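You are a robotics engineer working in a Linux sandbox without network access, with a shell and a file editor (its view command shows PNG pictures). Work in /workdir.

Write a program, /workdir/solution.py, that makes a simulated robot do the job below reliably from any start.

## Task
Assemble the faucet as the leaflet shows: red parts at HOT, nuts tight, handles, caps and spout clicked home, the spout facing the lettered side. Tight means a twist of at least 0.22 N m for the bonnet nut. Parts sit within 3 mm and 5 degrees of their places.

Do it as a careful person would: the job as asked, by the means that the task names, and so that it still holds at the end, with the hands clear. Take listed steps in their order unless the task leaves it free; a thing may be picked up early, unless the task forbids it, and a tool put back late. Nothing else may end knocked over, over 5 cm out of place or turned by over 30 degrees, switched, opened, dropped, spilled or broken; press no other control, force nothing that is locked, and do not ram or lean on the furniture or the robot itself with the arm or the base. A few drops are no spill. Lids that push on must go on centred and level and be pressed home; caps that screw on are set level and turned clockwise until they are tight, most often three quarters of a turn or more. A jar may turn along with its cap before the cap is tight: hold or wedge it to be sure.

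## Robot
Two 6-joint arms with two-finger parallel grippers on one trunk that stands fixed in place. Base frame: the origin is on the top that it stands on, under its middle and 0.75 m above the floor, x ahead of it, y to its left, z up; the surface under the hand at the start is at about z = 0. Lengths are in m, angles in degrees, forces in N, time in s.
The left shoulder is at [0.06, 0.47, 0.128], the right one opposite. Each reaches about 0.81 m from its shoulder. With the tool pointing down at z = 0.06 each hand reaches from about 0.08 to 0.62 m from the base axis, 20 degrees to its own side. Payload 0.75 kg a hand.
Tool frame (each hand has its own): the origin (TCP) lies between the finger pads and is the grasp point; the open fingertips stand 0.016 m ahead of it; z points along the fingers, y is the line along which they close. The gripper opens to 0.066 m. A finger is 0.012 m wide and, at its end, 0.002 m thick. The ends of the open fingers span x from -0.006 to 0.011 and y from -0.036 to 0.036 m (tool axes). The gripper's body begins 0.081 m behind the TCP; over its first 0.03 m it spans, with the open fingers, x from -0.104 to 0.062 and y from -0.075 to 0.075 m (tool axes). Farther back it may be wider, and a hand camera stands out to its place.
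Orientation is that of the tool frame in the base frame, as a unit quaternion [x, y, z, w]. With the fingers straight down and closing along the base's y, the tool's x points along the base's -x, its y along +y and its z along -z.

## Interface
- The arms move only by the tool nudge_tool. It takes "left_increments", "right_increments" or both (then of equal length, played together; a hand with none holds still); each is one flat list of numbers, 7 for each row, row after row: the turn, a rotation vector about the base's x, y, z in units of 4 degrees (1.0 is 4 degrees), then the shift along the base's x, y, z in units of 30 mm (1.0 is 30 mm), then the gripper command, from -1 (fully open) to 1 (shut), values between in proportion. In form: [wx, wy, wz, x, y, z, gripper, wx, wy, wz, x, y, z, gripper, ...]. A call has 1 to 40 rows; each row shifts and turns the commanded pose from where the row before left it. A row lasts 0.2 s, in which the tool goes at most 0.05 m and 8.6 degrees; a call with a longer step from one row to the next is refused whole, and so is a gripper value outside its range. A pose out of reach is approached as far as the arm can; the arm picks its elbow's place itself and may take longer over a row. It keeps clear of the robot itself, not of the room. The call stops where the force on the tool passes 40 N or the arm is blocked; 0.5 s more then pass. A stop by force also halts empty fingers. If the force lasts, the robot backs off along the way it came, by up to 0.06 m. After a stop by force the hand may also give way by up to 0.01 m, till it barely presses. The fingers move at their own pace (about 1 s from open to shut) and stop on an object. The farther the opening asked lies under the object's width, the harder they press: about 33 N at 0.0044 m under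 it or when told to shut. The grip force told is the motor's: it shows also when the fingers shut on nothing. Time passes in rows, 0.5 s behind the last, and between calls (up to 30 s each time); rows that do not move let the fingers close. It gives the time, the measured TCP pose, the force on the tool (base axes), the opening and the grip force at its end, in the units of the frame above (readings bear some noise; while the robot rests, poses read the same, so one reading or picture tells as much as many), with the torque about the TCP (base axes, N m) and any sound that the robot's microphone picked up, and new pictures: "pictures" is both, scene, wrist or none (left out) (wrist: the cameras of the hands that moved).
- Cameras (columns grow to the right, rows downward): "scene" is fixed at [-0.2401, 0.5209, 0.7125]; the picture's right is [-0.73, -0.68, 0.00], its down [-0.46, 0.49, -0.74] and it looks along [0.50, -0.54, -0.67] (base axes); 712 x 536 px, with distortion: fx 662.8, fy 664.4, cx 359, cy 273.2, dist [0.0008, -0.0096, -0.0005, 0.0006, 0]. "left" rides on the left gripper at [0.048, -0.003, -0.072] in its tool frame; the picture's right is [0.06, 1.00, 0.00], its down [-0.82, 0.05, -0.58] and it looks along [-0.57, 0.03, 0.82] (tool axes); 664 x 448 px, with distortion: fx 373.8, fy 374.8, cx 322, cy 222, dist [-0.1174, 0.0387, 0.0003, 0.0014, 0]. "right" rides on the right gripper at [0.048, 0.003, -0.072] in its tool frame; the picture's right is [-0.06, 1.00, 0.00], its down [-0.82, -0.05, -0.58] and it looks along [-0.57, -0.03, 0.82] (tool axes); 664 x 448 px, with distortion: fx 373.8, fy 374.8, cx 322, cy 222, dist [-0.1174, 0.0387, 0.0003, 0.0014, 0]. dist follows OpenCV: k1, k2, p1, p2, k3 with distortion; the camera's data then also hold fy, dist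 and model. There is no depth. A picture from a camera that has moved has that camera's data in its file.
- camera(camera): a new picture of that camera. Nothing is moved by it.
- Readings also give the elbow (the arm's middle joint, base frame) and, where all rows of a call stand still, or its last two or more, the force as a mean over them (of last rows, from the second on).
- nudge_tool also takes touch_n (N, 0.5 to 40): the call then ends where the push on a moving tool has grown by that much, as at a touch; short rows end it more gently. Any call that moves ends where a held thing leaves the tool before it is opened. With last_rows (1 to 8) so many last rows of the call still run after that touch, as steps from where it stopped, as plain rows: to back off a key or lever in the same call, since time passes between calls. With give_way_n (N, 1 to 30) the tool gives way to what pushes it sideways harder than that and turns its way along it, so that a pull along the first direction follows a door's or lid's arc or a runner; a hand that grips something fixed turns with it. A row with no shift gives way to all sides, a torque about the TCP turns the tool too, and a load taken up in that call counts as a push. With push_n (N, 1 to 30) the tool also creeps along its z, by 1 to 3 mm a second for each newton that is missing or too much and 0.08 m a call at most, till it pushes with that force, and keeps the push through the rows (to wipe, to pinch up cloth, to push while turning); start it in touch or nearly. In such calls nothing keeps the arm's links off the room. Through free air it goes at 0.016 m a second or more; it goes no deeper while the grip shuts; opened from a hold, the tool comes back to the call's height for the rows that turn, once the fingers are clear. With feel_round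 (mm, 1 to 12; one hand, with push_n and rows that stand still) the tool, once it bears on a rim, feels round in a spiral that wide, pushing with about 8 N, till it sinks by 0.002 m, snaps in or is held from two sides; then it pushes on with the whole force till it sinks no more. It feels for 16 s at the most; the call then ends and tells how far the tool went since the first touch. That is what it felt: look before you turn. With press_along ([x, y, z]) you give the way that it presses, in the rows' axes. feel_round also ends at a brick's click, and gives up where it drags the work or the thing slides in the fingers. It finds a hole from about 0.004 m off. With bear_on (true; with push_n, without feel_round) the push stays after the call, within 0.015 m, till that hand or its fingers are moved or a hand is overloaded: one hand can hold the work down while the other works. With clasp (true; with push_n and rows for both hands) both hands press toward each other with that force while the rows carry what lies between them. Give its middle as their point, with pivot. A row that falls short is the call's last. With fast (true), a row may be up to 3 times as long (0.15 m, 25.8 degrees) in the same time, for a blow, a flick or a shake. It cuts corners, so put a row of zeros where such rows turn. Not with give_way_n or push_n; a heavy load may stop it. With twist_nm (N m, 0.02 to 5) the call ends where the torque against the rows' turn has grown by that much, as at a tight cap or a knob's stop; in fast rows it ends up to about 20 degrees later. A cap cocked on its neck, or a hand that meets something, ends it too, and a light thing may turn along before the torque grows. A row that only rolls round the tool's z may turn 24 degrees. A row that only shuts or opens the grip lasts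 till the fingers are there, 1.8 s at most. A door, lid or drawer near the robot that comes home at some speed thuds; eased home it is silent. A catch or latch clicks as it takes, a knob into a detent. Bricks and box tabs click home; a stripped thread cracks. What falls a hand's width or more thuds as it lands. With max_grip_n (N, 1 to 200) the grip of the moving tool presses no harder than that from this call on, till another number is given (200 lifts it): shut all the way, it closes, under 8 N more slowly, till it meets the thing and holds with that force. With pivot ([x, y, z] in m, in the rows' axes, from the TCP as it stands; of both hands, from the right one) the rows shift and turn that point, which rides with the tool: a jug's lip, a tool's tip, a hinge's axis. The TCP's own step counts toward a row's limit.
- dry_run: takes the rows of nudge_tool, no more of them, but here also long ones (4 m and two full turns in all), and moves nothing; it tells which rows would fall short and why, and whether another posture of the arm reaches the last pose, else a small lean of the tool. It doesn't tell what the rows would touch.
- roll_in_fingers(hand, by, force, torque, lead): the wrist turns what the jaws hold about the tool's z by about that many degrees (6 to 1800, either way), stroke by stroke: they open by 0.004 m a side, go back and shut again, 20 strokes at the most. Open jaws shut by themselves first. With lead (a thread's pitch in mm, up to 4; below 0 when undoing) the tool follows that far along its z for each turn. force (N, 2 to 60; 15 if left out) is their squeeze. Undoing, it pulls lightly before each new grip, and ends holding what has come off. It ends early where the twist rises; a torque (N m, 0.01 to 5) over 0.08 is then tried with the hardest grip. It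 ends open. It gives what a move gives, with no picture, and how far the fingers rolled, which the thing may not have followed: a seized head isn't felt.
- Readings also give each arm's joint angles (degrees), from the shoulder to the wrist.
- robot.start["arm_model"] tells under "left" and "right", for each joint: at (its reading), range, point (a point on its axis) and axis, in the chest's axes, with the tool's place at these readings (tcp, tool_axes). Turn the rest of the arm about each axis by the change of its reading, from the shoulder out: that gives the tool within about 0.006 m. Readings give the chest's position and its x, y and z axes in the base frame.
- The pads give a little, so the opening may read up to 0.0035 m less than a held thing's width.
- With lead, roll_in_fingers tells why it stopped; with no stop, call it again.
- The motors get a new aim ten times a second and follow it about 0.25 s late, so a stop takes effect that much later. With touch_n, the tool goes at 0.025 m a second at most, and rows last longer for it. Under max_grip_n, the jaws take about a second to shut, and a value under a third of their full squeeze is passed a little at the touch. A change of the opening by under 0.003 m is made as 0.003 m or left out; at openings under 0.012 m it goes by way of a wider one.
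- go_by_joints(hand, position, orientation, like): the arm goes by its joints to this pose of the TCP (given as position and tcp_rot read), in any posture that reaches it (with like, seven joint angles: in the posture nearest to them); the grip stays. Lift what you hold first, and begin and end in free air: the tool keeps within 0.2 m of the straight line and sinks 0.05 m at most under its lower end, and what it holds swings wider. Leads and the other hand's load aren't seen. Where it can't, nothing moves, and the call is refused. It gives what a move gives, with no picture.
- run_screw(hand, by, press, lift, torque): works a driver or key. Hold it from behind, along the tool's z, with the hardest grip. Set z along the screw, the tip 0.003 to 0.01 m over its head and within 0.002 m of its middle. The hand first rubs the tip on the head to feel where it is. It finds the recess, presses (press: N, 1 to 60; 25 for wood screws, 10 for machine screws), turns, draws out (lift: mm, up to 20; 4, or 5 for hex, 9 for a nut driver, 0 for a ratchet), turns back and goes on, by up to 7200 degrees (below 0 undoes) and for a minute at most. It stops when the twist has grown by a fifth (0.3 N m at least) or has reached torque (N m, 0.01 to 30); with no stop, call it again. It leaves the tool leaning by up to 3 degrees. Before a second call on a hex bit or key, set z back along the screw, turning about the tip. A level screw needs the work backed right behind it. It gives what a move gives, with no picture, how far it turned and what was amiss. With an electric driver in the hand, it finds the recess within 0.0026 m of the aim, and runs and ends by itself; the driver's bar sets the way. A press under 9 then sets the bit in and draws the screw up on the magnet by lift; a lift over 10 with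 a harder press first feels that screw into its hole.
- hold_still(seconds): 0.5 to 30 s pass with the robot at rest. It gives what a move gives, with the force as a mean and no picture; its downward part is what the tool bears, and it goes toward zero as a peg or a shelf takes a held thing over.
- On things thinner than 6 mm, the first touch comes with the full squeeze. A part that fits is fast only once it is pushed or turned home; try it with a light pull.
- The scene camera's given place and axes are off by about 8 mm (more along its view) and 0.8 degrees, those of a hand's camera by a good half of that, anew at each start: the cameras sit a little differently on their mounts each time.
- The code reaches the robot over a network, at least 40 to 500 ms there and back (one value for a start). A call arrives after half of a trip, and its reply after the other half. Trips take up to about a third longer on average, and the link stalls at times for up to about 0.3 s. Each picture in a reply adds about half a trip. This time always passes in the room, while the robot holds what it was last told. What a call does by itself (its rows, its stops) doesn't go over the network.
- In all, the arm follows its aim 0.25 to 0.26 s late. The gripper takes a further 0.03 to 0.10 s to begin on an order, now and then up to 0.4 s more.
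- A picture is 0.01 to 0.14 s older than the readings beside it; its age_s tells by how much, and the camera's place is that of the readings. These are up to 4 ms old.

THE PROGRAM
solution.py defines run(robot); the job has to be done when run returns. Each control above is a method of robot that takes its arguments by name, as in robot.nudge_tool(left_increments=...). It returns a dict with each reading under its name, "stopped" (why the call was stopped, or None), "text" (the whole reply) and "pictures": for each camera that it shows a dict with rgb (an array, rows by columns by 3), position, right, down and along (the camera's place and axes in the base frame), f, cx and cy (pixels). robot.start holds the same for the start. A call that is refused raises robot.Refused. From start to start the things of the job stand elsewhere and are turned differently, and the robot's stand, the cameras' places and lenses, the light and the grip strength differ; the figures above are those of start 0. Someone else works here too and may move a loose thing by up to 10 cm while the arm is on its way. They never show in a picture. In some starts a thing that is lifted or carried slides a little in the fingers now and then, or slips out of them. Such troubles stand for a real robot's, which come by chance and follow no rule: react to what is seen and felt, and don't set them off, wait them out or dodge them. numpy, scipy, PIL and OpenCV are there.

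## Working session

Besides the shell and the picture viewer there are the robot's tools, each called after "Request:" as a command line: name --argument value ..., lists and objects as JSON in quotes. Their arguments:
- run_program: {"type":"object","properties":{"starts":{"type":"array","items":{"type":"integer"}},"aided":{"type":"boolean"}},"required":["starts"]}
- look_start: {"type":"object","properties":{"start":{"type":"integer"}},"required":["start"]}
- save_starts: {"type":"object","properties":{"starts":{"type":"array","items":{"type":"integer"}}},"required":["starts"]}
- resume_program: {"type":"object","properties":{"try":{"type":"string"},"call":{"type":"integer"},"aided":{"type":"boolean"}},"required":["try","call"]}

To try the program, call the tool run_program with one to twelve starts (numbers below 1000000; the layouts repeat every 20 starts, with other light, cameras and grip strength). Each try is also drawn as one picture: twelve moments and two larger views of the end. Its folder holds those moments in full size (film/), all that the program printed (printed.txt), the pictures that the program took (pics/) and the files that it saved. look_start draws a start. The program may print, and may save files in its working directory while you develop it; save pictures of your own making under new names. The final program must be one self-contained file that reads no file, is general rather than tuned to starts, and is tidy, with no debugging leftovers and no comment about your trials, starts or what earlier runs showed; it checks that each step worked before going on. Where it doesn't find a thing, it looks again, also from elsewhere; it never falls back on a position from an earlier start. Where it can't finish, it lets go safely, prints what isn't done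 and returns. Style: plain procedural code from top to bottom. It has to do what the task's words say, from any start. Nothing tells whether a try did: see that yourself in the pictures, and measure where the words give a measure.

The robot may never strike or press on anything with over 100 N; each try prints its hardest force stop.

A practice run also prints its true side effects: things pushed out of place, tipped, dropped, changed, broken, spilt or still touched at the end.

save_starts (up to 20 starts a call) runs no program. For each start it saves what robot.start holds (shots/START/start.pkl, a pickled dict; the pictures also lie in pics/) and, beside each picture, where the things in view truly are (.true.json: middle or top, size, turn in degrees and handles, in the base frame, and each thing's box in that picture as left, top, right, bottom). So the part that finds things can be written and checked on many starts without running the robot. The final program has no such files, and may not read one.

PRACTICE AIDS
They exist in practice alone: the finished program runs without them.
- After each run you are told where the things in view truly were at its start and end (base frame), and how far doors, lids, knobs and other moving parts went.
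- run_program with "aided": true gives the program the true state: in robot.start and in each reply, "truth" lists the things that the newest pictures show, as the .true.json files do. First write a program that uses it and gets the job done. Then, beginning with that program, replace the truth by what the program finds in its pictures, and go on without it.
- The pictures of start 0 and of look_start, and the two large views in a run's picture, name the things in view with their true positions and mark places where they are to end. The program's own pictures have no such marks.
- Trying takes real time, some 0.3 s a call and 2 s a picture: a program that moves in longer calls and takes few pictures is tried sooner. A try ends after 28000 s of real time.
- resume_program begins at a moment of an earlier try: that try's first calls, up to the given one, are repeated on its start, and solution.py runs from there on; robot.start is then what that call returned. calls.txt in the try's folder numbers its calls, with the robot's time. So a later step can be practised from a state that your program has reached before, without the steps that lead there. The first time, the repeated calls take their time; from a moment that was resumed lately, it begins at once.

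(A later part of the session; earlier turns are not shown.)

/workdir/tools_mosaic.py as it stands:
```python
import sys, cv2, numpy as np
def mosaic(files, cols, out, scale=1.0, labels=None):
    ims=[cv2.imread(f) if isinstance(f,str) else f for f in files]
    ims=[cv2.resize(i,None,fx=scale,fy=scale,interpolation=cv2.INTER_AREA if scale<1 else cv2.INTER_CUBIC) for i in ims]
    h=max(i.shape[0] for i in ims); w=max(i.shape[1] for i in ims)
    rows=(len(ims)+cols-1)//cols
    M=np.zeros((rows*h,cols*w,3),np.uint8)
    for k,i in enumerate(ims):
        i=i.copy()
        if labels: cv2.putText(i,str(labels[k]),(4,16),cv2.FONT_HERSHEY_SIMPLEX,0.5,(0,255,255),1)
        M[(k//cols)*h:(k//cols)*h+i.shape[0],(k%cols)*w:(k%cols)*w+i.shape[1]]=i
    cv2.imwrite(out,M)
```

```bash
cd /workdir; for r in 200 201 202 203 205 207 209 210 211; do echo "=== $r"; grep -E "SCENARIO|TOPPLE|PLAN|TROUBLE|\] R |FETCHED|FLAT|examine|refit|Error|>>|missing" runs/041_start$r/dev.txt | cut -c1-260 | head -40; done
```

```text
=== 200
[55 t120] missing []
[55 t120] after search missing []
[55 t120] SCENARIO nut ('108',)
[57 t154] TOPPLE nut left inf 108
[61 t164] refit nut 0.74 0.95 [-0.7  -3.36 -0.97  0.01 -0.   -2.21] tilt 0 TRUTH d[2.3 2.5 0.1] tilt 0
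[68 t172] TROUBLE the left arm has no free way travel < set_down < topple < attempt
[71 t183]    >> nudge_tool stopped in row 13 (left hand): the force on the tool changed by as much as was asked; the  None
    c,part,hand,g,Q=best; say('TOPPLE',kind,hand,round(float(c),1),round(angle(Q[:3,2],UP)))
TypeError: cannot unpack non-iterable NoneType object
=== 201
[55 t116] missing []
[55 t116] after search missing []
[55 t116] SCENARIO bell ('90', '108')
[57 t147] TOPPLE bell left 8.8 90
[61 t161] refit bell 0.66 0.66 [ 0.32  1.17  1.71  0.   -0.    0.83] tilt 0 TRUTH d[ 0.1 -0.4  0.2] tilt 0
[73 t182]    >> nudge_tool stopped in row 8 (left hand): the force on the tool changed by as much as was asked; the c None
[76 t186] R None
[84 t204] examine [136.  88.  18.] [('bell', np.float64(1.25), np.float64(0.83), array([149.,  99.,  21.]), 89, 'TRUTH d[0.3 0.2 2.8] tilt 90'), ('bell', np.float64(0.46), np.float64(0.4), array([234., 120.,  25.]), 94, 'TRUTH d[-83.9 -20.3  -1.3] tilt 90'), (
[84 t204] PLAN bell hot left 16.8 tilt 41 at [137.  87.  21.] to [250. 160.   8.]
[88 t217] refit bell 0.62 0.58 [ 0.47  0.6   1.95  0.62  0.8  -0.27] tilt 89 TRUTH d[-0.3 -0.3  0.9] tilt 90
[99 t237]    >> nudge_tool stopped in row 7 (left hand): the force on the tool changed by as much as was asked; the c None
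[102 t240] PLAN bell hot left 2.5 tilt 15 at [250. 160.   8.] to None
[106 t249] refit bell 0.68 0.65 [-0.61  2.76  0.25 -0.   -0.01  0.69] tilt 0 TRUTH d[-0.2 -0.6  0.3] tilt 0
[113 t258] FETCHED TRUTH d[ 0.7 -0.9 -0.2] tilt 0 vs 1
[116 t267]    >> nudge_tool stopped in row 12 (left hand): the force on the tool changed by as much as was asked; the  None
[119 t271] R None
[128 t285] examine [451. 480.   0.] [('bell', np.float64(1.15), np.float64(0.7), array([452., 480.,  19.]), 0, 'TRUTH d[ 0.9 -0.9 -2. ] tilt 0'), ('bell', np.float64(0.31), np.float64(0.46), array([555., 464.,  32.]), 101, 'TRUTH d[-101.8   14.7  -13.7] tilt 0
[128 t285] TOPPLE bell left inf 108
[132 t296] refit bell 0.56 0.5 [ 0.5   0.3   0.39 -0.01 -0.    0.38] tilt 0 TRUTH d[-0.3 -0.4 -2.2] tilt 0
[142 t314]    >> nudge_tool stopped in row 7 (left hand): the force on the tool changed by as much as was asked; the c None
[145 t318] R None
[153 t333] examine [480. 240.  18.] [('bell', np.float64(0.68), np.float64(0.86), array([262., 164.,  32.]), 89, 'TRUTH d[1.  0.7 1.4] tilt 90'), ('bell', np.float64(0.46), np.float64(0.59), array([256., 161.,  27.]), 92, 'TRUTH d[6.6 3.7 5.6] tilt 90'), ('bel
[153 t333] PLAN bell hot left 17.0 tilt 39 at [245. 165.  31.] to [250. 160.   8.]
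[157 t345] refit bell 0.54 0.68 [ 0.35  1.64  0.34  0.18 -0.13 -0.84] tilt 89 TRUTH d[ 0.6 -0.6  1. ] tilt 90
[168 t364]    >> nudge_tool stopped in row 6 (left hand): the force on the tool changed by as much as was asked; the c None
[171 t368] PLAN bell hot left 2.5 tilt 15 at [250. 160.   8.] to None
[175 t379] refit bell 0.66 0.65 [-1.2   0.69 -0.15 -0.   -0.01 -0.13] tilt 0 TRUTH d[ 0.4 -0.5  0.6] tilt 0
[183 t388] FETCHED TRUTH d[ 0.  -0.9  0.2] tilt 1 vs 1
[186 t394]    >> nudge_tool stopped in row 13 (left hand): the force on the tool changed by as much as was asked; the  None
[189 t398] R None
=== 202
[55 t118] missing []
[55 t118] after search missing []
[55 t118] SCENARIO sleeve ('90', '108')
[57 t151] TOPPLE sleeve right 7.7 90
[62 t172] refit sleeve 0.76 0.71 [ 1.56  0.    0.83  0.54 -4.17 -4.74] tilt 15 TRUTH d[ 1.4 -1.   0.1] tilt 16
[71 t191]    >> nudge_tool stopped in row 8 (right hand): the force on the tool changed by as much as was asked; the  None
[74 t194] R None
[82 t209] examine [ 144. -172.   18.] [('sleeve', np.float64(0.91), np.float64(0.68), array([ 150., -179.,   22.]), 91, 'TRUTH d[ 0.4 -0.7 -0.7] tilt 90')]
[82 t209] PLAN sleeve middle right 17.8 tilt 46 at [ 142. -171.   22.] to [ 150. -180.    0.]
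[86 t221] refit sleeve 0.57 0.63 [ 0.01 -0.04 -0.16  5.41 -0.53 -0.49] tilt 94 TRUTH d[ 0.4 -0.6  0.2] tilt 90
[97 t241]    >> nudge_tool stopped in row 7 (right hand): the force on the tool changed by as much as was asked; the  None
[100 t245] PLAN sleeve middle right 2.4 tilt 10 at [ 150. -180.    0.] to None
[104 t258] refit sleeve 0.67 0.71 [ 0.87 -1.5   0.06  0.    0.    0.57] tilt 0 TRUTH d[-0.1  0.4 -0.1] tilt 0
[110 t266] FETCHED TRUTH d[ 0.2  0.5 -0.6] tilt 1 vs 3
[113 t273]    >> nudge_tool stopped in row 13 (right hand): the force on the tool changed by as much as was asked; the None
[116 t276] R None
[125 t293] examine [179. -71.   0.] [('sleeve', np.float64(1.07), np.float64(0.7), array([178., -73.,  13.]), 0, 'TRUTH d[-0.6  0.2 -1.4] tilt 0'), ('sleeve', np.float64(0.19), np.float64(0.22), array([294., -92.,  66.]), 160, 'TRUTH d[-116.5   19.7  -54.5] ti
    c,part,hand,g,Q=best; say('TOPPLE',kind,hand,round(float(c),1),round(angle(Q[:3,2],UP)))
TypeError: cannot unpack non-iterable NoneType object
=== 203
[55 t121] missing []
[55 t121] after search missing []
[55 t121] SCENARIO handle ('100', '103')
[57 t151] TOPPLE handle right inf 100
[62 t173] refit handle 0.52 0.51 [-1.16 -0.52  0.71  0.   -0.   -0.36] tilt 0 TRUTH d[ 1.   0.9 -0.5] tilt 0
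[68 t181] TROUBLE the right arm has no free way travel < set_down < topple < attempt
[72 t198]    >> nudge_tool stopped in row 14 (right hand): the force on the tool changed by as much as was asked; the None
[75 t202] TOPPLE handle right inf 100
[79 t213] refit handle 0.56 0.54 [-1.79 -0.16  0.59 -0.    0.    0.21] tilt 0 TRUTH d[ 1.8  1.1 -1.1] tilt 0
[87 t222] TROUBLE the right arm has no free way travel < set_down < topple < attempt
[91 t241]    >> nudge_tool stopped in row 12 (right hand): the force on the tool changed by as much as was asked; the None
    c,part,hand,g,Q=best; say('TOPPLE',kind,hand,round(float(c),1),round(angle(Q[:3,2],UP)))
TypeError: cannot unpack non-iterable NoneType object
=== 205
[55 t121] missing []
[55 t121] after search missing []
[55 t121] SCENARIO handle ('100',)
[57 t155] TOPPLE handle right inf 100
[61 t164] refit handle 0.56 0.53 [-0.05 -0.1   0.38 -0.   -0.   -0.2 ] tilt 0 TRUTH d[ 1.4 -0.1 -0.4] tilt 0
[67 t171] TROUBLE the right arm has no free way travel < set_down < topple < attempt
[71 t188]    >> nudge_tool stopped in row 13 (right hand): the force on the tool changed by as much as was asked; the None
[74 t192] TOPPLE handle right inf 100
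[78 t207] refit handle 0.54 0.51 [ 0.75 -0.42 -0.46  0.    0.   -0.43] tilt 0 TRUTH d[ 1.3  0.5 -0.2] tilt 0
[83 t213] TROUBLE the right arm has no free way travel < set_down < topple < attempt
[87 t228]    >> nudge_tool stopped in row 5 (right hand): the force on the tool changed by as much as was asked; the  None
    c,part,hand,g,Q=best; say('TOPPLE',kind,hand,round(float(c),1),round(angle(Q[:3,2],UP)))
TypeError: cannot unpack non-iterable NoneType object
=== 207
[55 t118] missing []
[55 t118] after search missing []
[55 t118] SCENARIO handle ('100', '103')
[57 t150] TOPPLE handle right inf 100
[61 t164] refit handle 0.56 0.55 [-0.43  0.01 -0.75  0.   -0.   -0.37] tilt 0 TRUTH d[ 1.1  0.4 -0.5] tilt 0
[70 t182]    >> nudge_tool stopped in row 8 (right hand): the force on the tool changed by as much as was asked; the  None
[73 t186] R None
[81 t201] examine [ 320. -260.   18.] [('handle', np.float64(0.69), np.float64(0.47), array([ 336., -387.,   16.]), 0, 'TRUTH d[-0.7  4.3  4.8] tilt 145'), ('handle', np.float64(0.3), np.float64(0.18), array([ 454., -317.,   20.]), 46, 'TRUTH d[-118.9  -65.8  
[81 t201] PLAN handle hot right 8.6 tilt 10 at [ 336. -387.    3.] to [204.   0.   0.]
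[85 t214] refit handle 0.38 0.41 [  -7.33   -0.32   28.6  -122.63  118.94  -16.96] tilt 166 TRUTH d[3.5 5.1 1.8] tilt 145
[85 t214] PLAN handle hot right 32.5 tilt 6 at [ 328. -387.   32.] to [ 426. -436.   25.]
[89 t227] refit handle 0.38 0.39 [  10.94    7.63  -22.82 -146.24  -13.15  -57.45] tilt 35 TRUTH d[1.3 1.8 1.3] tilt 145
[89 t227] PLAN handle hot right 9.5 tilt 19 at [ 339. -380.    9.] to [168.  24.   0.]
[93 t241] refit handle 0.43 0.43 [  3.16  -0.06   0.09  -7.1  -10.65  -6.36] tilt 40 TRUTH d[ 0.5 -0.2  2.1] tilt 145
[101 t253] TROUBLE the fingers missed the handle close_on < take < fetch < bring < attempt
[111 t268] examine [ 324. -336.   18.] [('handle', np.float64(1.0), np.float64(0.56), array([ 334., -387.,   21.]), 151, 'TRUTH d[ 1.5  2.1 -0.3] tilt 145'), ('handle', np.float64(1.05), np.float64(0.56), array([ 532., -258.,   34.]), 89, 'TRUTH d[-204.7   64.
[111 t268] PLAN handle hot right 25.9 tilt 28 at [ 333. -393.   33.] to [144.   0.   0.]
[115 t288] refit handle 0.58 0.54 [-0.48 -0.01 -1.14  4.43 -8.49  4.05] tilt 145 TRUTH d[0.8 1.1 0.1] tilt 145
[115 t288] PLAN handle hot right 25.4 tilt 27 at [ 333. -393.   32.] to [144.   0.   0.]
[119 t303] refit handle 0.6 0.53 [ 0.02  0.31  0.37 -0.06  0.69 -0.57] tilt 145 TRUTH d[ 0.8  0.8 -0.2] tilt 145
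[132 t326]    >> nudge_tool stopped in row 8 (right hand): the force on the tool changed by as much as was asked; the  None
[135 t330] PLAN handle hot left 2.0 tilt 15 at [144.   0.   0.] to None
[140 t351] refit handle 0.02 0.02 [  8.21   4.05  28.21  91.84   8.58 -25.68] tilt 91 TRUTH d[ 177.9 -184.8   -6.9] tilt 0
[140 t351] TROUBLE the handle is not where it was refit < approach < fetch < bring < attempt
[143 t362]    >> nudge_tool None thud
[148 t370] examine [ 320. -260.   18.] [('handle', np.float64(0.3), np.float64(0.24), array([ 442., -231.,   26.]), 47, 'TRUTH d[-49.2 -84.1  -5.5] tilt 0'), ('handle', np.float64(0.22), np.float64(0.18), array([ 460., -269.,   18.]), 42, 'TRUTH d[-66.8 -46.1 
[154 t391] examine [ 516. -320.   18.] [('handle', np.float64(0.35), np.float64(0.21), array([ 457., -321.,   23.]), 87, 'TRUTH d[-64.3   6.   -2. ] tilt 0'), ('handle', np.float64(0.3), np.float64(0.24), array([ 462., -263.,   31.]), 95, 'TRUTH d[-69.4 -52.  
[160 t409] examine [ 364. -388.   18.] [('handle', np.float64(0.28), np.float64(0.21), array([ 447., -227.,   26.]), 84, 'TRUTH d[-53.7 -88.3  -4.9] tilt 0'), ('handle', np.float64(0.27), np.float64(0.16), array([ 454., -325.,   22.]), 37, 'TRUTH d[-60.8   9.6
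[166 t429] examine [ 456. -280.   18.] [('handle', np.float64(0.25), np.float64(0.2), array([ 471., -316.,   15.]), 180, 'TRUTH d[-77.8   0.    5.6] tilt 0'), ('handle', np.float64(0.24), np.float64(0.22), array([ 451., -226.,   19.]), 156, 'TRUTH d[-58.1 -89.
[172 t452] examine [144.   0.   0.] [('handle', np.float64(0.24), np.float64(0.2), array([40.,  9., 24.]), 39, 'TRUTH d[ 287.9 -202.5   -2.7] tilt 0'), ('handle', np.float64(0.01), np.float64(0.02), array([143.,   1.,  32.]), 88, 'TRUTH d[ 184.4 -194.5  -10.5]
[204 t546] examine [ 393. -316.   24.] [('handle', np.float64(1.23), np.float64(0.67), array([ 393., -316.,   23.]), 0, 'TRUTH d[ 0.2  0.5 -2. ] tilt 0')]
[204 t546] after search missing []
[204 t546] PLAN handle hot right 14.2 tilt 35 at [ 393. -316.   10.] to [180.  96.   0.]
[208 t560] refit handle 0.58 0.6 [-0.52 -0.13 -0.33 -0.    0.   -0.16] tilt 0 TRUTH d[ 0.7  0.6 -1.7] tilt 0
[220 t587]    >> nudge_tool stopped in row 8 (right hand): the force on the tool changed by as much as was asked; the  None
[223 t591] PLAN handle hot left 0.2 tilt 5 at [180.  96.   0.] to None
[228 t604] refit handle 0.58 0.51 [-1.81 -0.16  0.37  2.55  2.72  0.56] tilt 4 TRUTH d[-0.2  0.3 -0.3] tilt 0
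[236 t616] FETCHED TRUTH d[-0.3  1.2  1.2] tilt 2 vs 4
[239 t623]    >> nudge_tool stopped in row 13 (left hand): the force on the tool changed by as much as was asked; the  None
[242 t627] R None
=== 209
[55 t127] missing []
[55 t127] after search missing []
[55 t127] SCENARIO nut ('90', '108')
[57 t161] TOPPLE nut left 12.0 90
[61 t176] refit nut 0.88 0.9 [-1.14  0.43  0.14 -0.   -0.   -0.23] tilt 0 TRUTH d[ 0.1 -0.5  0.9] tilt 0
[74 t202]    >> nudge_tool stopped in row 7 (left hand): the force on the tool changed by as much as was asked; the c None
[77 t206] R None
[85 t224] examine [431. 440.   0.] [('nut', np.float64(0.61), np.float64(0.56), array([428., 440.,  18.]), 91, 'TRUTH d[-1.2 -1.5  1.4] tilt 90'), ('nut', np.float64(0.15), np.float64(0.45), array([476., 323.,  19.]), 109, 'TRUTH d[-48.9 116.1   0.3] tilt 90')
[85 t224] PLAN nut hot left 24.9 tilt 5 at [428. 432.  18.] to [430. 448.  19.]
[89 t237] refit nut 0.46 0.39 [-0.65 -0.04  0.5   0.28 -3.28 -0.19] tilt 90 TRUTH d[-0.6 -1.4  0.9] tilt 90
[97 t254] TROUBLE the nut does not sit right in the fingers see_held < put_down < fetch < bring < attempt
[100 t262]    >> nudge_tool stopped in row 12 (left hand): the force on the tool changed by as much as was asked; the  None
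[111 t282] examine [448. 380.   0.] [('nut', np.float64(0.78), np.float64(0.67), array([447., 383.,  18.]), 91, 'TRUTH d[-1.2 -0.9  0.6] tilt 90'), ('nut', np.float64(0.11), np.float64(0.2), array([564., 434.,  20.]), 152, 'TRUTH d[-118.1  -52.5   -0.8] tilt 9
[111 t282] PLAN nut hot left 20.7 tilt 45 at [455. 383.  18.] to [370. 460.   0.]
[115 t294] refit nut 0.48 0.42 [ -0.85  -0.55   0.26 -11.47   0.01  -1.05] tilt 90 TRUTH d[-0.3 -0.5  0.3] tilt 90
[128 t315]    >> nudge_tool stopped in row 7 (left hand): the force on the tool changed by as much as was asked; the c None
[131 t319] PLAN nut hot left 2.0 tilt 15 at [370. 460.   0.] to None
[135 t331] refit nut 0.77 0.75 [ 0.5  -0.11 -0.44  0.   -0.    3.74] tilt 0 TRUTH d[-0.6 -0.2  0.4] tilt 0
[141 t339] FETCHED TRUTH d[-0.8 -1.1  0.9] tilt 0 vs 0
[144 t347]    >> nudge_tool stopped in row 12 (left hand): the force on the tool changed by as much as was asked; the  None
[147 t351] R None
[156 t367] examine [451. 380.   0.] [('nut', np.float64(1.03), np.float64(0.86), array([450., 380.,   7.]), 0, 'TRUTH d[-1.4 -0.3  1. ] tilt 0'), ('nut', np.float64(0.1), np.float64(0.19), array([565., 432.,  21.]), 100, 'TRUTH d[-116.1  -52.1  -13.2] tilt 0')
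[156 t367] TOPPLE nut left inf 108
[160 t379] refit nut 0.9 0.98 [-1.67 -0.04  0.66  0.01 -0.01  1.37] tilt 0 TRUTH d[ 0.3 -0.3  0.3] tilt 0
[169 t390]    >> nudge_tool stopped in row 3 (left hand): the held thing left the tool; the commanded pose is now the  None
[169 t390] TROUBLE the nut slipped out of the fingers check_grip < send < play < glide < take < topple
[169 t390] TOPPLE nut left inf 108
[174 t410] refit nut 0.71 0.58 [ -0.77   0.89   1.26  -0.    -0.   -19.25] tilt 0 TRUTH d[-0.6 -1.2 -0.3] tilt 0
[183 t421] TROUBLE the left arm has no free way travel < set_down < topple < attempt
[186 t434]    >> nudge_tool stopped in row 12 (left hand): the force on the tool changed by as much as was asked; the  None
    c,part,hand,g,Q=best; say('TOPPLE',kind,hand,round(float(c),1),round(angle(Q[:3,2],UP)))
TypeError: cannot unpack non-iterable NoneType object
=== 210
[55 t114] missing []
[55 t114] after search missing []
[55 t114] SCENARIO bell ('108',)
[57 t148] TOPPLE bell left inf 108
[61 t157] refit bell 0.61 0.39 [-0.5  -1.12 -0.56  0.01 -0.01 -2.58] tilt 0 TRUTH d[0.1 1.  1.1] tilt 0
[70 t173]    >> nudge_tool stopped in row 7 (left hand): the force on the tool changed by as much as was asked; the c None
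[73 t176] R None
[81 t190] examine [412. 312.  18.] [('bell', np.float64(0.31), np.float64(0.4), array([614., 341.,  23.]), 157, 'TRUTH d[-192.9   43.9    2.9] tilt 90'), ('bell', np.float64(0.26), np.float64(0.44), array([629., 363.,  30.]), 45, 'TRUTH d[-208.2   21.7   -5.7]
[87 t206] examine [636. 300.  18.] [('bell', np.float64(0.31), np.float64(0.31), array([630., 337.,  22.]), 7, 'TRUTH d[-208.7   48.1    3. ] tilt 90'), ('bell', np.float64(0.33), np.float64(0.37), array([629., 337.,  30.]), 47, 'TRUTH d[-208.    47.6   -5.7] 
[93 t220] examine [430. 380.   0.] [('bell', np.float64(0.77), np.float64(0.61), array([420., 386.,  26.]), 85, 'TRUTH d[ 0.4 -1.1 -0.7] tilt 90'), ('bell', np.float64(0.59), np.float64(0.43), array([346., 323.,  25.]), 104, 'TRUTH d[75.5 61.3 -0.2] tilt 90'),
[93 t220] PLAN bell hot left 18.4 tilt 36 at [403. 386.  24.] to [370. 380.   0.]
[97 t235] refit bell 0.73 0.68 [ 0.13 -0.18  0.43 10.82  5.44 -1.86] tilt 90 TRUTH d[ 0.2 -0.2  0.5] tilt 90
[109 t257]    >> nudge_tool stopped in row 7 (left hand): the force on the tool changed by as much as was asked; the c None
[112 t260] PLAN bell hot left 2.5 tilt 15 at [370. 380.   0.] to None
[116 t270] refit bell 0.59 0.56 [-0.52  0.48  0.42 -0.2  -0.25 -7.78] tilt 0 TRUTH d[ 0.8 -0.   0.1] tilt 0
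[127 t281] FETCHED TRUTH d[ 0.6 -0.5  0.2] tilt 0 vs 0
[130 t292]    >> nudge_tool stopped in row 13 (left hand): the force on the tool changed by as much as was asked; the  None
[133 t296] R None
=== 211
[54 t135] missing []
[54 t135] after search missing []
[54 t135] SCENARIO sleeve ('108',)
[56 t170] TOPPLE sleeve right inf 108
[60 t185] refit sleeve 0.66 0.73 [  0.79   0.37   1.11   1.66  -2.67 -10.6 ] tilt 15 TRUTH d[-0.5  0.5  1.1] tilt 14
[68 t205]    >> nudge_tool stopped in row 5 (right hand): the force on the tool passed its limit at 42 N (the reading None
[68 t205] TROUBLE the right arm was stopped play < travel < set_down < topple < attempt
[73 t218]    >> nudge_tool stopped in row 13 (right hand): the force on the tool changed by as much as was asked; the None
    c,part,hand,g,Q=best; say('TOPPLE',kind,hand,round(float(c),1),round(angle(Q[:3,2],UP)))
TypeError: cannot unpack non-iterable NoneType object
```

```bash
cd /workdir && for r in 204 206 208; do echo "=== $r"; grep -E "SCENARIO|TOPPLE|PLAN|TROUBLE|\] R |FETCHED|FLAT|examine|refit|Error|RESULT|SWIVEL|held|missing" runs/041_start$r/dev.txt | sed 's/np.float64//g' | cut -c1-230 | head -60; done
```

```text
=== 204
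[55 t126] missing []
[55 t126] after search missing []
[55 t126] SCENARIO spout ('m',)
[57 t157] PLAN spout middle right 14.5 tilt 8 at [ 431. -301.   10.] to None
[61 t168] refit spout 0.55 0.53 [-0.02 -0.29  0.24 -0.19  0.18  0.19] tilt 2 TRUTH d[-1.7 -0.7  1. ] tilt 3
[68 t176]    >> nudge_tool stopped in row 1 (right hand): the held thing left the tool; the commanded pose is now the None
[68 t176] TROUBLE the spout slipped out of the fingers check_grip < send < stay < look < take < fetch
[76 t191] examine [ 280. -296.   18.] [('spout', (0.61), (0.61), array([ 429., -303.,   37.]), 3, 'TRUTH d[ 2.7 -0.6  0.1] tilt 3'), ('spout', (0.22), (0.23), array([ 310., -175.,   91.]), 60, 'TRUTH d[ 118.3 -260.4   19.7] tilt 3
[76 t191] PLAN spout middle right 14.6 tilt 27 at [ 430. -302.   11.] to None
[80 t234] refit spout 0.62 0.61 [ 1.16  0.15 -0.7   0.46  0.43  2.69] tilt 3 TRUTH d[-1.5 -0.2  1.2] tilt 3
[86 t242] held 0.56 firm [ 0.33 -0.2   0.23  0.07  0.29  0.28] [31, 24, 2, 24, -6] F[ 2.1  1.5 -1.9] M[0.02 0.05 0.  ] w16.1 g33.3 TRUTH d[-1.5 -0.4  0.5] tilt 3 vs 3
[92 t258] FLAT True
[92 t258] R None
[100 t276] examine [ 444. -316.   18.] [('spout', (0.16), (0.15), array([ 436., -308.,   34.]), 2, 'TRUTH d[ -23.6 -277.2  -83.6] tilt 96'), ('spout', (0.48), (0.45), array([ 461., -454.,   27.]), 120, 'TRUTH d[-23.8 -47.2  59.4] 
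[106 t320] examine [ 220. -384.   18.] [('spout', (0.26), (0.23), array([ 432., -309.,   34.]), 3, 'TRUTH d[ -25.9 -269.   -84.2] tilt 96'), ('spout', (0.44), (0.49), array([ 310., -179.,   71.]), 126, 'TRUTH d[ 120.4 -449.3  -39.
[106 t320] PLAN spout middle right 14.1 tilt 46 at [ 466. -442.   28.] to None
[110 t362] refit spout 0.54 0.42 [-0.45 -0.95  1.57  0.56 -0.25  0.35] tilt 97 TRUTH d[-3.2 -1.3  0.5] tilt 96
[119 t375] held 0.57 firm [-0.09 -0.04 -0.39  0.   -0.34  0.2 ] [36, 15, 25, 15, 11] F[ 0.5  0.3 -4. ] M[ 0.03  0.01 -0.04] w16.1 g32.5 TRUTH d[-4.  -1.6 -0.5] tilt 96 vs 96
[122 t388] held 0.68 firm [ 0.29 -0.56  0.09 -0.93 -0.31 -0.14] [52, 42, 39, 39, 34] F[-0.1  0.3 -0.5] M[-0.05 -0.04  0.06] w16.1 g32.9 TRUTH d[ 0.6 -0.4  1. ] tilt 0 vs 1
[162 t446] SWIVEL right 2.9 -1 -1 [0.   0.   0.07] 40
[166 t459] refit spout 0.57 0.59 [-0.3  -0.34 -1.03  0.34  0.38 -1.35] tilt 2 TRUTH d[0.3 1.7 1.2] tilt 3
[183 t484] RESULT spout middle True 0.1 0.4 -0.8
[183 t484] R None
=== 206
[55 t113] missing []
[55 t113] after search missing []
[55 t113] SCENARIO spout ('m',)
[57 t146] PLAN spout middle right 27.0 tilt 40 at [ 446. -219.    7.] to [321.  32.  60.]
[61 t161] refit spout 0.61 0.58 [ 0.68  2.07 -0.72  0.5  -0.05  0.15] tilt 3 TRUTH d[-2.6 -1.1  5.1] tilt 3
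[68 t169] held 0.65 firm [-0.84  0.19  0.29  0.11 -0.48  0.25] [42, 32, 32, 34, 30] F[-0.2 -0.7 -4.7] M[ 0.1  -0.04  0.04] w16.1 g30.9 TRUTH d[-3.4 -0.1  4.5] tilt 2 vs 3
[74 t185] FLAT True
[74 t185] R None
[82 t202] examine [ 416. -436.   18.] [('spout', (0.15), (0.21), array([ 439., -218.,   34.]), 2, 'TRUTH d[ -23.  -199.6  -83.9] tilt 96'), ('spout', (0.73), (0.57), array([ 435., -380.,   18.]), 100, 'TRUTH d[-3.9  2.7 13.6] tilt
[82 t202] PLAN spout middle right 30.3 tilt 53 at [ 441. -355.   23.] to [321.  32.  60.]
[86 t237] refit spout 0.53 0.29 [  5.33   1.85 -13.59  -3.74   9.54  -1.  ] tilt 94 TRUTH d[-6.2  0.2 10.5] tilt 96
[86 t237] PLAN spout middle right 28.7 tilt 45 at [ 446. -353.    9.] to [321.  32.  60.]
[90 t253] refit spout 0.59 0.47 [-2.17 -0.51  0.02 -1.18 -2.29  0.38] tilt 94 TRUTH d[-4.6  1.3 11.7] tilt 96
[90 t253] PLAN spout middle right 28.7 tilt 45 at [ 444. -354.    9.] to [321.  32.  60.]
[94 t269] refit spout 0.53 0.36 [ 1.7   0.69 -1.61  0.63  1.81 -0.14] tilt 94 TRUTH d[-6.   0.4 11.9] tilt 96
[98 t277] TROUBLE the fingers do not get round the spout close_on < take < fetch < mount < attempt
[100 t279] PLAN spout middle right 31.4 tilt 44 at [ 446. -353.    7.] to [321.  32.  60.]
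[104 t292] refit spout 0.55 0.56 [ -3.28   1.33  18.77   0.87 -17.55  -1.46] tilt 99 TRUTH d[-4.7 -2.9 15.6] tilt 96
[104 t292] PLAN spout middle right 32.1 tilt 55 at [ 443. -352.   26.] to [321.  32.  60.]
[108 t309] refit spout 0.59 0.73 [-0.24 -0.13 -0.78 -3.88 -1.   -0.8 ] tilt 96 TRUTH d[-3.7 -2.3 12.4] tilt 96
[108 t309] PLAN spout middle right 31.6 tilt 52 at [ 442. -352.   25.] to [321.  32.  60.]
[112 t325] refit spout 0.6 0.75 [-0.27  0.04  1.12  4.33 10.83  1.91] tilt 97 TRUTH d[-3.  -1.2  4.1] tilt 96
[118 t336] held 0.59 firm [ 0.35 -0.02  1.1   0.01 -0.21  0.66] [34, 25, 16, -11, 26] F[ 0.5  0.3 -4.1] M[ 0.05 -0.1  -0.03] w16.1 g30.8 TRUTH d[-3.5 -0.9  4. ] tilt 97 vs 98
[118 t336] TROUBLE the right arm cannot place the spout as it holds it best_turn < hover < seat < mount < attempt
[122 t348] held 0.68 firm [-1.93  0.12  0.55 -0.26  0.19  0.18] [44, 24, 25, 24, 18] F[ 0.8  0.2 -0.5] M[ 0.   -0.03 -0.04] w16.1 g31.5 TRUTH d[-2.9  0.3  3.8] tilt 1 vs 1
[214 t434] held 0.69 firm [-1.7   0.11  0.65  0.06  0.88  0.15] [45, 28, 22, 24, 24] F[ 1.  -0.6 -3.5] M[ 0.09 -0.06  0.03] w16.1 g30.8 TRUTH d[-1.9  1.2  3.2] tilt 1 vs 1
[326 t537] held 0.66 firm [-1.7   0.12  0.76  0.11  0.97  0.16] [42, 28, 24, 23, 24] F[-0.2 -0.1 -4.4] M[ 0.05 -0.09  0.1 ] w16.1 g30.8 TRUTH d[-1.6  2.2  3.2] tilt 1 vs 1
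[417 t623] TROUBLE the spout does not go onto its place seat < put_away < attempt
[422 t636] held 0.72 firm [-0.62  0.32  0.64  0.2  -0.04  0.47] [46, 18, 35, 37, 39] F[ 0.3  1.2 -0.4] M[-0.01  0.06  0.09] w16.1 g31.2 TRUTH d[-0.4  1.6  1.3] tilt 0 vs 1
[475 t694] PLAN spout middle left 19.8 tilt 29 at [319.  30.  61.] to None
[481 t716] refit spout 0.6 0.61 [ 1.77  2.91 -0.5   1.65  0.85 -0.84] tilt 2 TRUTH d[ 0.7 -0.6  1.3] tilt 2
[488 t724] held 0.57 firm [-0.33  0.33 -0.06  0.62  0.63  0.25] [38, 20, 5, 27, 2] F[-1.8  6.  -3.5] M[-0.06  0.02 -0.02] w16.1 g31.0 TRUTH d[ 0.6 -1.2  1.1] tilt 2 vs 2
[490 t734] held 0.63 firm [-0.56  0.29  0.5   0.11  0.33  0.25] [43, 2, 32, -2, 5] F[ 3.7 -3.8 -1. ] M[0.04 0.01 0.  ] w16.1 g31.6 TRUTH d[1.5 0.5 1.7] tilt 5 vs 5
[528 t770] SWIVEL right 2.9 0 0 [0.   0.   0.07] 40
[533 t786] refit spout 0.52 0.63 [-0.37 -0.33 -1.78  1.16  0.27 -0.55] tilt 1 TRUTH d[-0.7  0.2  0.6] tilt 2
[555 t813] RESULT spout middle True 0.8 0.8 -1.0
[555 t813] R None
=== 208
[55 t115] missing []
[55 t115] after search missing []
[55 t115] SCENARIO spout ('f', 'm')
[57 t149] PLAN spout middle right 15.3 tilt 7 at [ 467. -300.   12.] to None
[61 t159] refit spout 0.66 0.66 [-0.42 -0.02  0.4  -0.25  0.49  0.02] tilt 2 TRUTH d[ 1.8  0.3 -1.8] tilt 3
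[68 t167] held 0.61 firm [ 0.81  0.08  0.34 -0.52  0.51  0.34] [66, 27, 44, 49, 46] F[ 0.4  0.  -3.2] M[ 0.04 -0.06  0.02] w16.2 g31.3 TRUTH d[ 1.2 -1.1 -1.6] tilt 4 vs 3
[74 t181] FLAT True
[74 t181] R None
[83 t196] examine [ 146. -103.    0.] [('spout', (0.41), (0.5), array([373., 101.,  32.]), 100, 'TRUTH d[-265.1 -240.    27.7] tilt 93'), ('spout', (0.28), (0.26), array([ 335., -177.,    9.]), 83, 'TRUTH d[-192.4  -97.2   30. ] t
[83 t196] PLAN spout middle right 18.4 tilt 46 at [118. -92.  17.] to None
[87 t238] refit spout 0.57 0.69 [ 0.61 -0.6  -0.19  0.99 -6.44 -1.8 ] tilt 93 TRUTH d[-0.5 -1.2  1.9] tilt 93
[87 t238] PLAN spout middle right 37.7 tilt 28 at [119. -93.  17.] to [ 132. -118.   18.]
[92 t261] refit spout 0.69 0.67 [ 0.28  0.09  1.58  1.28 -0.19  0.17] tilt 94 TRUTH d[-1.1 -1.5  2.5] tilt 93
[99 t271] held 0.74 firm [-0.15  0.33  0.22 -0.14  0.03  0.05] [59, 39, 24, 13, 40] F[ 0.   1.3 -5.1] M[ 0.09  0.02 -0.07] w16.2 g31.5 TRUTH d[-0.6 -1.9  2.6] tilt 93 vs 93
[101 t280] held 0.64 firm [-0.63  0.36  0.33 -0.15  0.04  0.15] [45, 33, 12, 5, 19] F[-1.  -0.5 -1.2] M[-0.06 -0.06  0.01] w16.2 g32.3 TRUTH d[0.8 1.1 3.6] tilt 90 vs 91
[108 t290] PLAN spout middle right 19.7 tilt 40 at [ 132. -118.   18.] to None
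[114 t318] refit spout 0.74 0.67 [-2.03  1.4   0.11 -3.35  0.85 -0.9 ] tilt 93 TRUTH d[1.6 0.6 1.2] tilt 93
[114 t318] PLAN spout middle right 26.1 tilt 14 at [ 130. -117.   18.] to [ 170. -186.   18.]
[118 t334] refit spout 0.68 0.63 [ 0.26  1.   -2.42  1.45  0.84 -1.07] tilt 93 TRUTH d[-0.4  0.2  1.7] tilt 93
[124 t344] held 0.51 firm [ 0.63 -0.34 -0.56  0.53  0.61  1.22] [34, 16, 16, 19, 10] F[-1.1  0.6 -4.5] M[-0.06  0.01 -0.05] w16.2 g31.9 TRUTH d[ 0.3 -2.1 -4.2] tilt 106 vs 106
[126 t347] held 0.4 LOOSE [ 2.78 -0.21  1.67  1.73 10.44  0.47] [-13, -12, -8, -13, -12] F[ 2.   2.8 -2.3] M[-0.16 -0.06  0.  ] w16.2 g32.7 TRUTH d[ 3.6  0.8 -6.6] tilt 103 vs 107
[133 t357] PLAN spout middle right 18.4 tilt 42 at [ 170. -186.   18.] to None
[137 t370] refit spout 0.67 0.59 [ 5.07  0.72  2.06 -3.98 -0.65  2.64] tilt 94 TRUTH d[-0.5 -0.2  0. ] tilt 93
[137 t370] PLAN spout middle right 26.1 tilt 15 at [ 175. -185.   20.] to [ 170. -186.   18.]
[141 t383] refit spout 0.72 0.67 [-1.32 -0.06 -7.78  1.88  0.95 -0.47] tilt 92 TRUTH d[ 0.2 -0.7  3.9] tilt 93
[148 t393] held 0.42 firm [ 0.02 -0.1   0.07  0.22  0.21  1.4 ] [19, 8, -22, -7, 14] F[ 0.2 -0.6 -3.6] M[ 0.01 -0.09  0.01] w16.2 g32.1 TRUTH d[3.1 0.6 1.9] tilt 105 vs 109
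[150 t396] held 0.45 LOOSE [ 1.29 -0.34 -2.11  2.33  4.39  0.78] [-2, -13, 9, -13, -39] F[ 0.   2.9 -1.8] M[-0.15 -0.05  0.01] w16.2 g32.5 TRUTH d[ 3.5  0.7 -6.5] tilt 103 vs 107
[156 t405] PLAN spout middle right 18.4 tilt 42 at [ 170. -186.   18.] to None
[160 t417] refit spout 0.63 0.63 [ 6.28 -0.06  2.41 -4.   -0.9   2.27] tilt 94 TRUTH d[-0.3  0.3 -0.1] tilt 93
[160 t417] PLAN spout middle right 22.5 tilt 46 at [ 176. -186.   20.] to None
[164 t433] refit spout 0.77 0.78 [-0.16 -0.47 -1.    0.2  -6.61  0.44] tilt 94 TRUTH d[-0.6  1.1  6.3] tilt 93
[164 t433] PLAN spout middle right 25.9 tilt 9 at [ 176. -187.   19.] to [ 170. -186.   18.]
[169 t453] refit spout 0.7 0.52 [-1.87  0.37 -8.69  1.95  8.44 -0.96] tilt 92 TRUTH d[ 0.8 -0.3  4.6] tilt 93
[176 t463] held 0.44 LOOSE [ 0.69 -0.26  9.89 -0.47 11.62  1.74] [-14, -32, -26, 0, 2] F[ 0.7  0.3 -3.5] M[ 0.05 -0.1   0.02] w16.2 g32.3 TRUTH d[ 4.8 -1.2 11.5] tilt 106 vs 104
[178 t466] held 0.24 LOOSE [-1.22 -0.3   4.77  1.74 23.29 -1.5 ] [-30, -36, -47, -31, -29] F[ 1.5  3.3 -1.7] M[-0.12 -0.04 -0.01] w16.2 g31.9 TRUTH d[ 6.9 -2.7 12.8] tilt 116 vs 112
[184 t475] PLAN spout middle right 18.4 tilt 42 at [ 170. -186.   18.] to None
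[188 t488] refit spout 0.7 0.59 [ 5.26 -9.1   1.55 -4.33  0.05  0.16] tilt 94 TRUTH d[-0.7  0.6  0.6] tilt 93
[188 t488] PLAN spout middle right 26.2 tilt 16 at [ 175. -195.   20.] to [ 170. -186.   18.]
[192 t501] refit spout 0.68 0.65 [-1.19 -0.12 -6.97  2.22  0.21 -0.22] tilt 92 TRUTH d[0.1 0.3 3.7] tilt 93
[199 t511] held 0.44 LOOSE [ 1.54 -0.06  4.68  1.2  -8.85  1.48] [-1, -4, -2, 5, -12] F[ 0.4 -0.7 -3.9] M[ 0.   -0.06 -0.02] w16.2 g31.7 TRUTH d[2.3 0.2 6.5] tilt 110 vs 105
[201 t514] held 0.37 LOOSE [-0.91  0.01  5.68  0.24 24.47  0.77] [-32, -9, -22, -31, -12] F[ 1.8  3.7 -2.4] M[-0.13 -0.05  0.02] w16.2 g32.2 TRUTH d[ 4.9 -1.2 11.5] tilt 116 vs 114
[207 t522] PLAN spout middle right 18.4 tilt 42 at [ 170. -186.   18.] to None
[211 t534] refit spout 0.67 0.62 [ 6.26 -5.1   2.35 -4.07 -0.58  1.78] tilt 94 TRUTH d[-1.1 -0.1 -0.2] tilt 93
[211 t534] TROUBLE the spout cannot be brought to hand fetch < flatten < attempt
[211 t534] PLAN spout middle right 26.4 tilt 15 at [ 176. -191.   20.] to [ 170. -186.   18.]
[215 t549] refit spout 0.73 0.71 [-1.04 -0.42 -7.02  1.89  0.62 -0.37] tilt 92 TRUTH d[-0.6 -0.2  3.2] tilt 93
[224 t560] held 0.36 LOOSE [ 1.24 -0.43  4.46  0.6  11.71  1.18] [-12, -13, -8, -23, -11] F[ 0.4  0.4 -5. ] M[ 0.04 -0.07  0.01] w16.2 g32.0 TRUTH d[ 2.6 -0.7  3.9] tilt 108 vs 104
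[225 t562]    >> nudge_tool stopped in row 3 (right hand): the held thing left the tool; the commanded pose is now the None
[225 t562] TROUBLE the spout slipped out of the fingers check_grip < send < play < travel < put_down < fetch
[233 t578] examine [ 148. -172.   18.] [('spout', (0.39), (0.35), array([ 463., -307.,   36.]), 7, 'TRUTH d[-326.3  242.7  -92.1] tilt 93'), ('spout', (0.28), (0.29), array([ 327., -160.,   33.]), 70, 'TRUTH d[-195.3  -31.4  -17. 
[233 t578] PLAN spout middle right 28.2 tilt 23 at [ 181. -199.   16.] to [ 170. -186.   18.]
[237 t615] refit spout 0.73 0.57 [-1.39 -0.77 -1.26  2.28 -1.79 -0.28] tilt 93 TRUTH d[-0.   0.2  2.7] tilt 93
[245 t626] held 0.49 firm [ 0.35 -0.45  0.15  0.22  0.46  1.32] [29, 22, -6, 5, 1] F[-1.2 -0.3 -5.3] M[ 0.04 -0.07  0.01] w16.2 g32.0 TRUTH d[ 1.6 -1.4 -2.2] tilt 107 vs 107
[247 t628] held 0.41 LOOSE [ 1.73 -0.21 -2.61 -1.74  1.    1.46] [-1, -6, 1, -6, -28] F[ 1.5  3.6 -2.4] M[-0.14 -0.03  0.02] w16.2 g32.1 TRUTH d[  2.9  -1.8 -12.8] tilt 103 vs 104
[253 t637] PLAN spout middle right 18.6 tilt 42 at [ 170. -186.   18.] to None
[257 t651] refit spout 0.79 0.83 [ 2.9   2.63  1.45 -4.45  3.03  1.05] tilt 94 TRUTH d[-0.7  0.5 -1.6] tilt 93
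[257 t651] PLAN spout middle right 28.3 tilt 23 at [ 173. -183.   19.] to [ 170. -186.   18.]
[262 t672] refit spout 0.66 0.56 [-0.99  0.32 -4.41  1.26 -2.8  -0.03] tilt 93 TRUTH d[-0.   0.1  3.1] tilt 93
[268 t680] held 0.51 firm [ 0.64 -0.73 -0.2   0.2   2.17  1.13] [34, 25, -5, -19, -9] F[-0.4 -1.1 -4.7] M[ 0.03 -0.1   0.  ] w16.2 g31.9 TRUTH d[ 1.3 -1.4 -1.3] tilt 107 vs 107
[270 t683] held 0.32 firm [ 0.84  0.08 -0.15  0.81  1.58  0.73] [2, -5, -18, -15, -5] F[ 1.2  2.7 -3.1] M[-0.15 -0.03  0.06] w16.2 g32.2 TRUTH d[ 3.5 -3.3 -6.8] tilt 104 vs 105
```

```bash
cd /workdir && cat m.sh; ls runs/041_start207/shots | head -40; ./m.sh 3 0.8 041_start207:0081 041_start207:0085 041_start207:0089 041_start207:0128 041_start207:0126 041_start207:0125 2>&1 | tail -2
```

```text
#!/bin/bash
# ./m.sh cols scale run:file ...
python3 - "$@" <<'PY'
import sys,glob
sys.path.insert(0,'/workdir')
from tools_mosaic import mosaic
fs=[];lb=[]
for a in sys.argv[3:]:
    r,p=a.split(':'); g=sorted(glob.glob(f'/workdir/runs/{r}/{p}' if '/' in p or p.endswith('png') else f'/workdir/runs/{r}/shots/{p}*')); fs+=g; lb+=[r[4:]+' '+x.split('/')[-1][:16] for x in g]
mosaic(fs,int(sys.argv[1]),'/workdir/tmp/a.png',float(sys.argv[2]),lb)
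PY
0061_000_refit.jpg
0061_001_refit.jpg
0067_002_held.jpg
0075_003_change.jpg
0081_004_examine.jpg
0081_005_examine.jpg
0081_006_examine.jpg
0085_007_refit.jpg
0085_008_refit.jpg
0089_009_refit.jpg
0089_010_refit.jpg
0093_011_refit.jpg
0093_012_refit.jpg
0105_013_change.jpg
0111_014_examine.jpg
0111_015_examine.jpg
0111_016_examine.jpg
0115_017_refit.jpg
0115_018_refit.jpg
0119_019_refit.jpg
0119_020_refit.jpg
0127_021_held.jpg
0129_022_held.jpg
0140_023_refit.jpg
0140_024_refit.jpg
0142_025_change.jpg
0148_026_examine.jpg
0148_027_examine.jpg
0148_028_examine.jpg
0154_029_examine.jpg
0154_030_examine.jpg
0154_031_examine.jpg
0160_032_examine.jpg
0160_033_examine.jpg
0160_034_examine.jpg
0166_035_examine.jpg
0166_036_examine.jpg
0166_037_examine.jpg
0172_038_examine.jpg
0172_039_examine.jpg
```

```bash
cd /workdir && ./m.sh 3 0.8 041_start207:0081 041_start207:0085_008 041_start207:0089_010 041_start207:0119_020 041_start207:0127 041_start207:0129 041_start207:0140_024 2>&1 | tail -2; sed -n '/^\[119/,/^\[143/p' runs/041_start207/dev.txt | cut -c1-200
```

```text
[119 t303] refit handle 0.6 0.53 [ 0.02  0.31  0.37 -0.06  0.69 -0.57] tilt 145 TRUTH d[ 0.8  0.8 -0.2] tilt 145
[124 t311] at grasp [-0.44 -0.22 -0.04 -0.32  0.28 -0.27] F[-0.3  1.2 -0.1] M[ 0.1  -0.06  0.06] w39.9 g0.1
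[125 t313] shut [-1.02 -1.27 -0.32 -0.51  0.29 -0.23] F[1.1 0.  4.4] M[ 0.01 -0.02 -0.01] w19.8 g32.4
[127 t315] held 0.51 firm [-0.13 -0.15 -0.23 -0.05 -0.57  0.7 ] [26, 6, 10, 6, 16] F[-0.2 -1.  -3.2] M[ 0.08 -0.06  0.06] w19.8 g32.8 TRUTH d[ 0.9  0.1 -0.5] tilt 144 vs 144
[129 t322] held 0.38 firm [ 1.14 -0.02 -0.49 -0.19 -1.62 -0.1 ] [9, 5, -20, -7, 1] F[0.5 0.9 1.3] M[-0.06  0.04  0.04] w19.8 g33.2 TRUTH d[ 0.6 -0.2  1.4] tilt 75 vs 74
[132 t326]    >> nudge_tool stopped in row 8 (right hand): the force on the tool changed by as much as was asked; the  None
[132 t326] down [ 1.05  2.32 -1.42  0.46  0.13 -0.28] F[-0.6  1.3  2.4] M[ 0.11 -0.04 -0.1 ] w19.8 g33.1
[135 t330] PLAN handle hot left 2.0 tilt 15 at [144.   0.   0.] to None
[140 t351] refit handle 0.02 0.02 [  8.21   4.05  28.21  91.84   8.58 -25.68] tilt 91 TRUTH d[ 177.9 -184.8   -6.9] tilt 0
[140 t351] TROUBLE the handle is not where it was refit < approach < fetch < bring < attempt
[142 t360] changes [[320.0, -260.0, 18.0], [516.0, -320.0, 18.0], [480.0, -316.0, 18.0], [364.0, -388.0, 18.0], [456.0, -280.0, 18.0]]
[143 t362]    >> nudge_tool None thud
```

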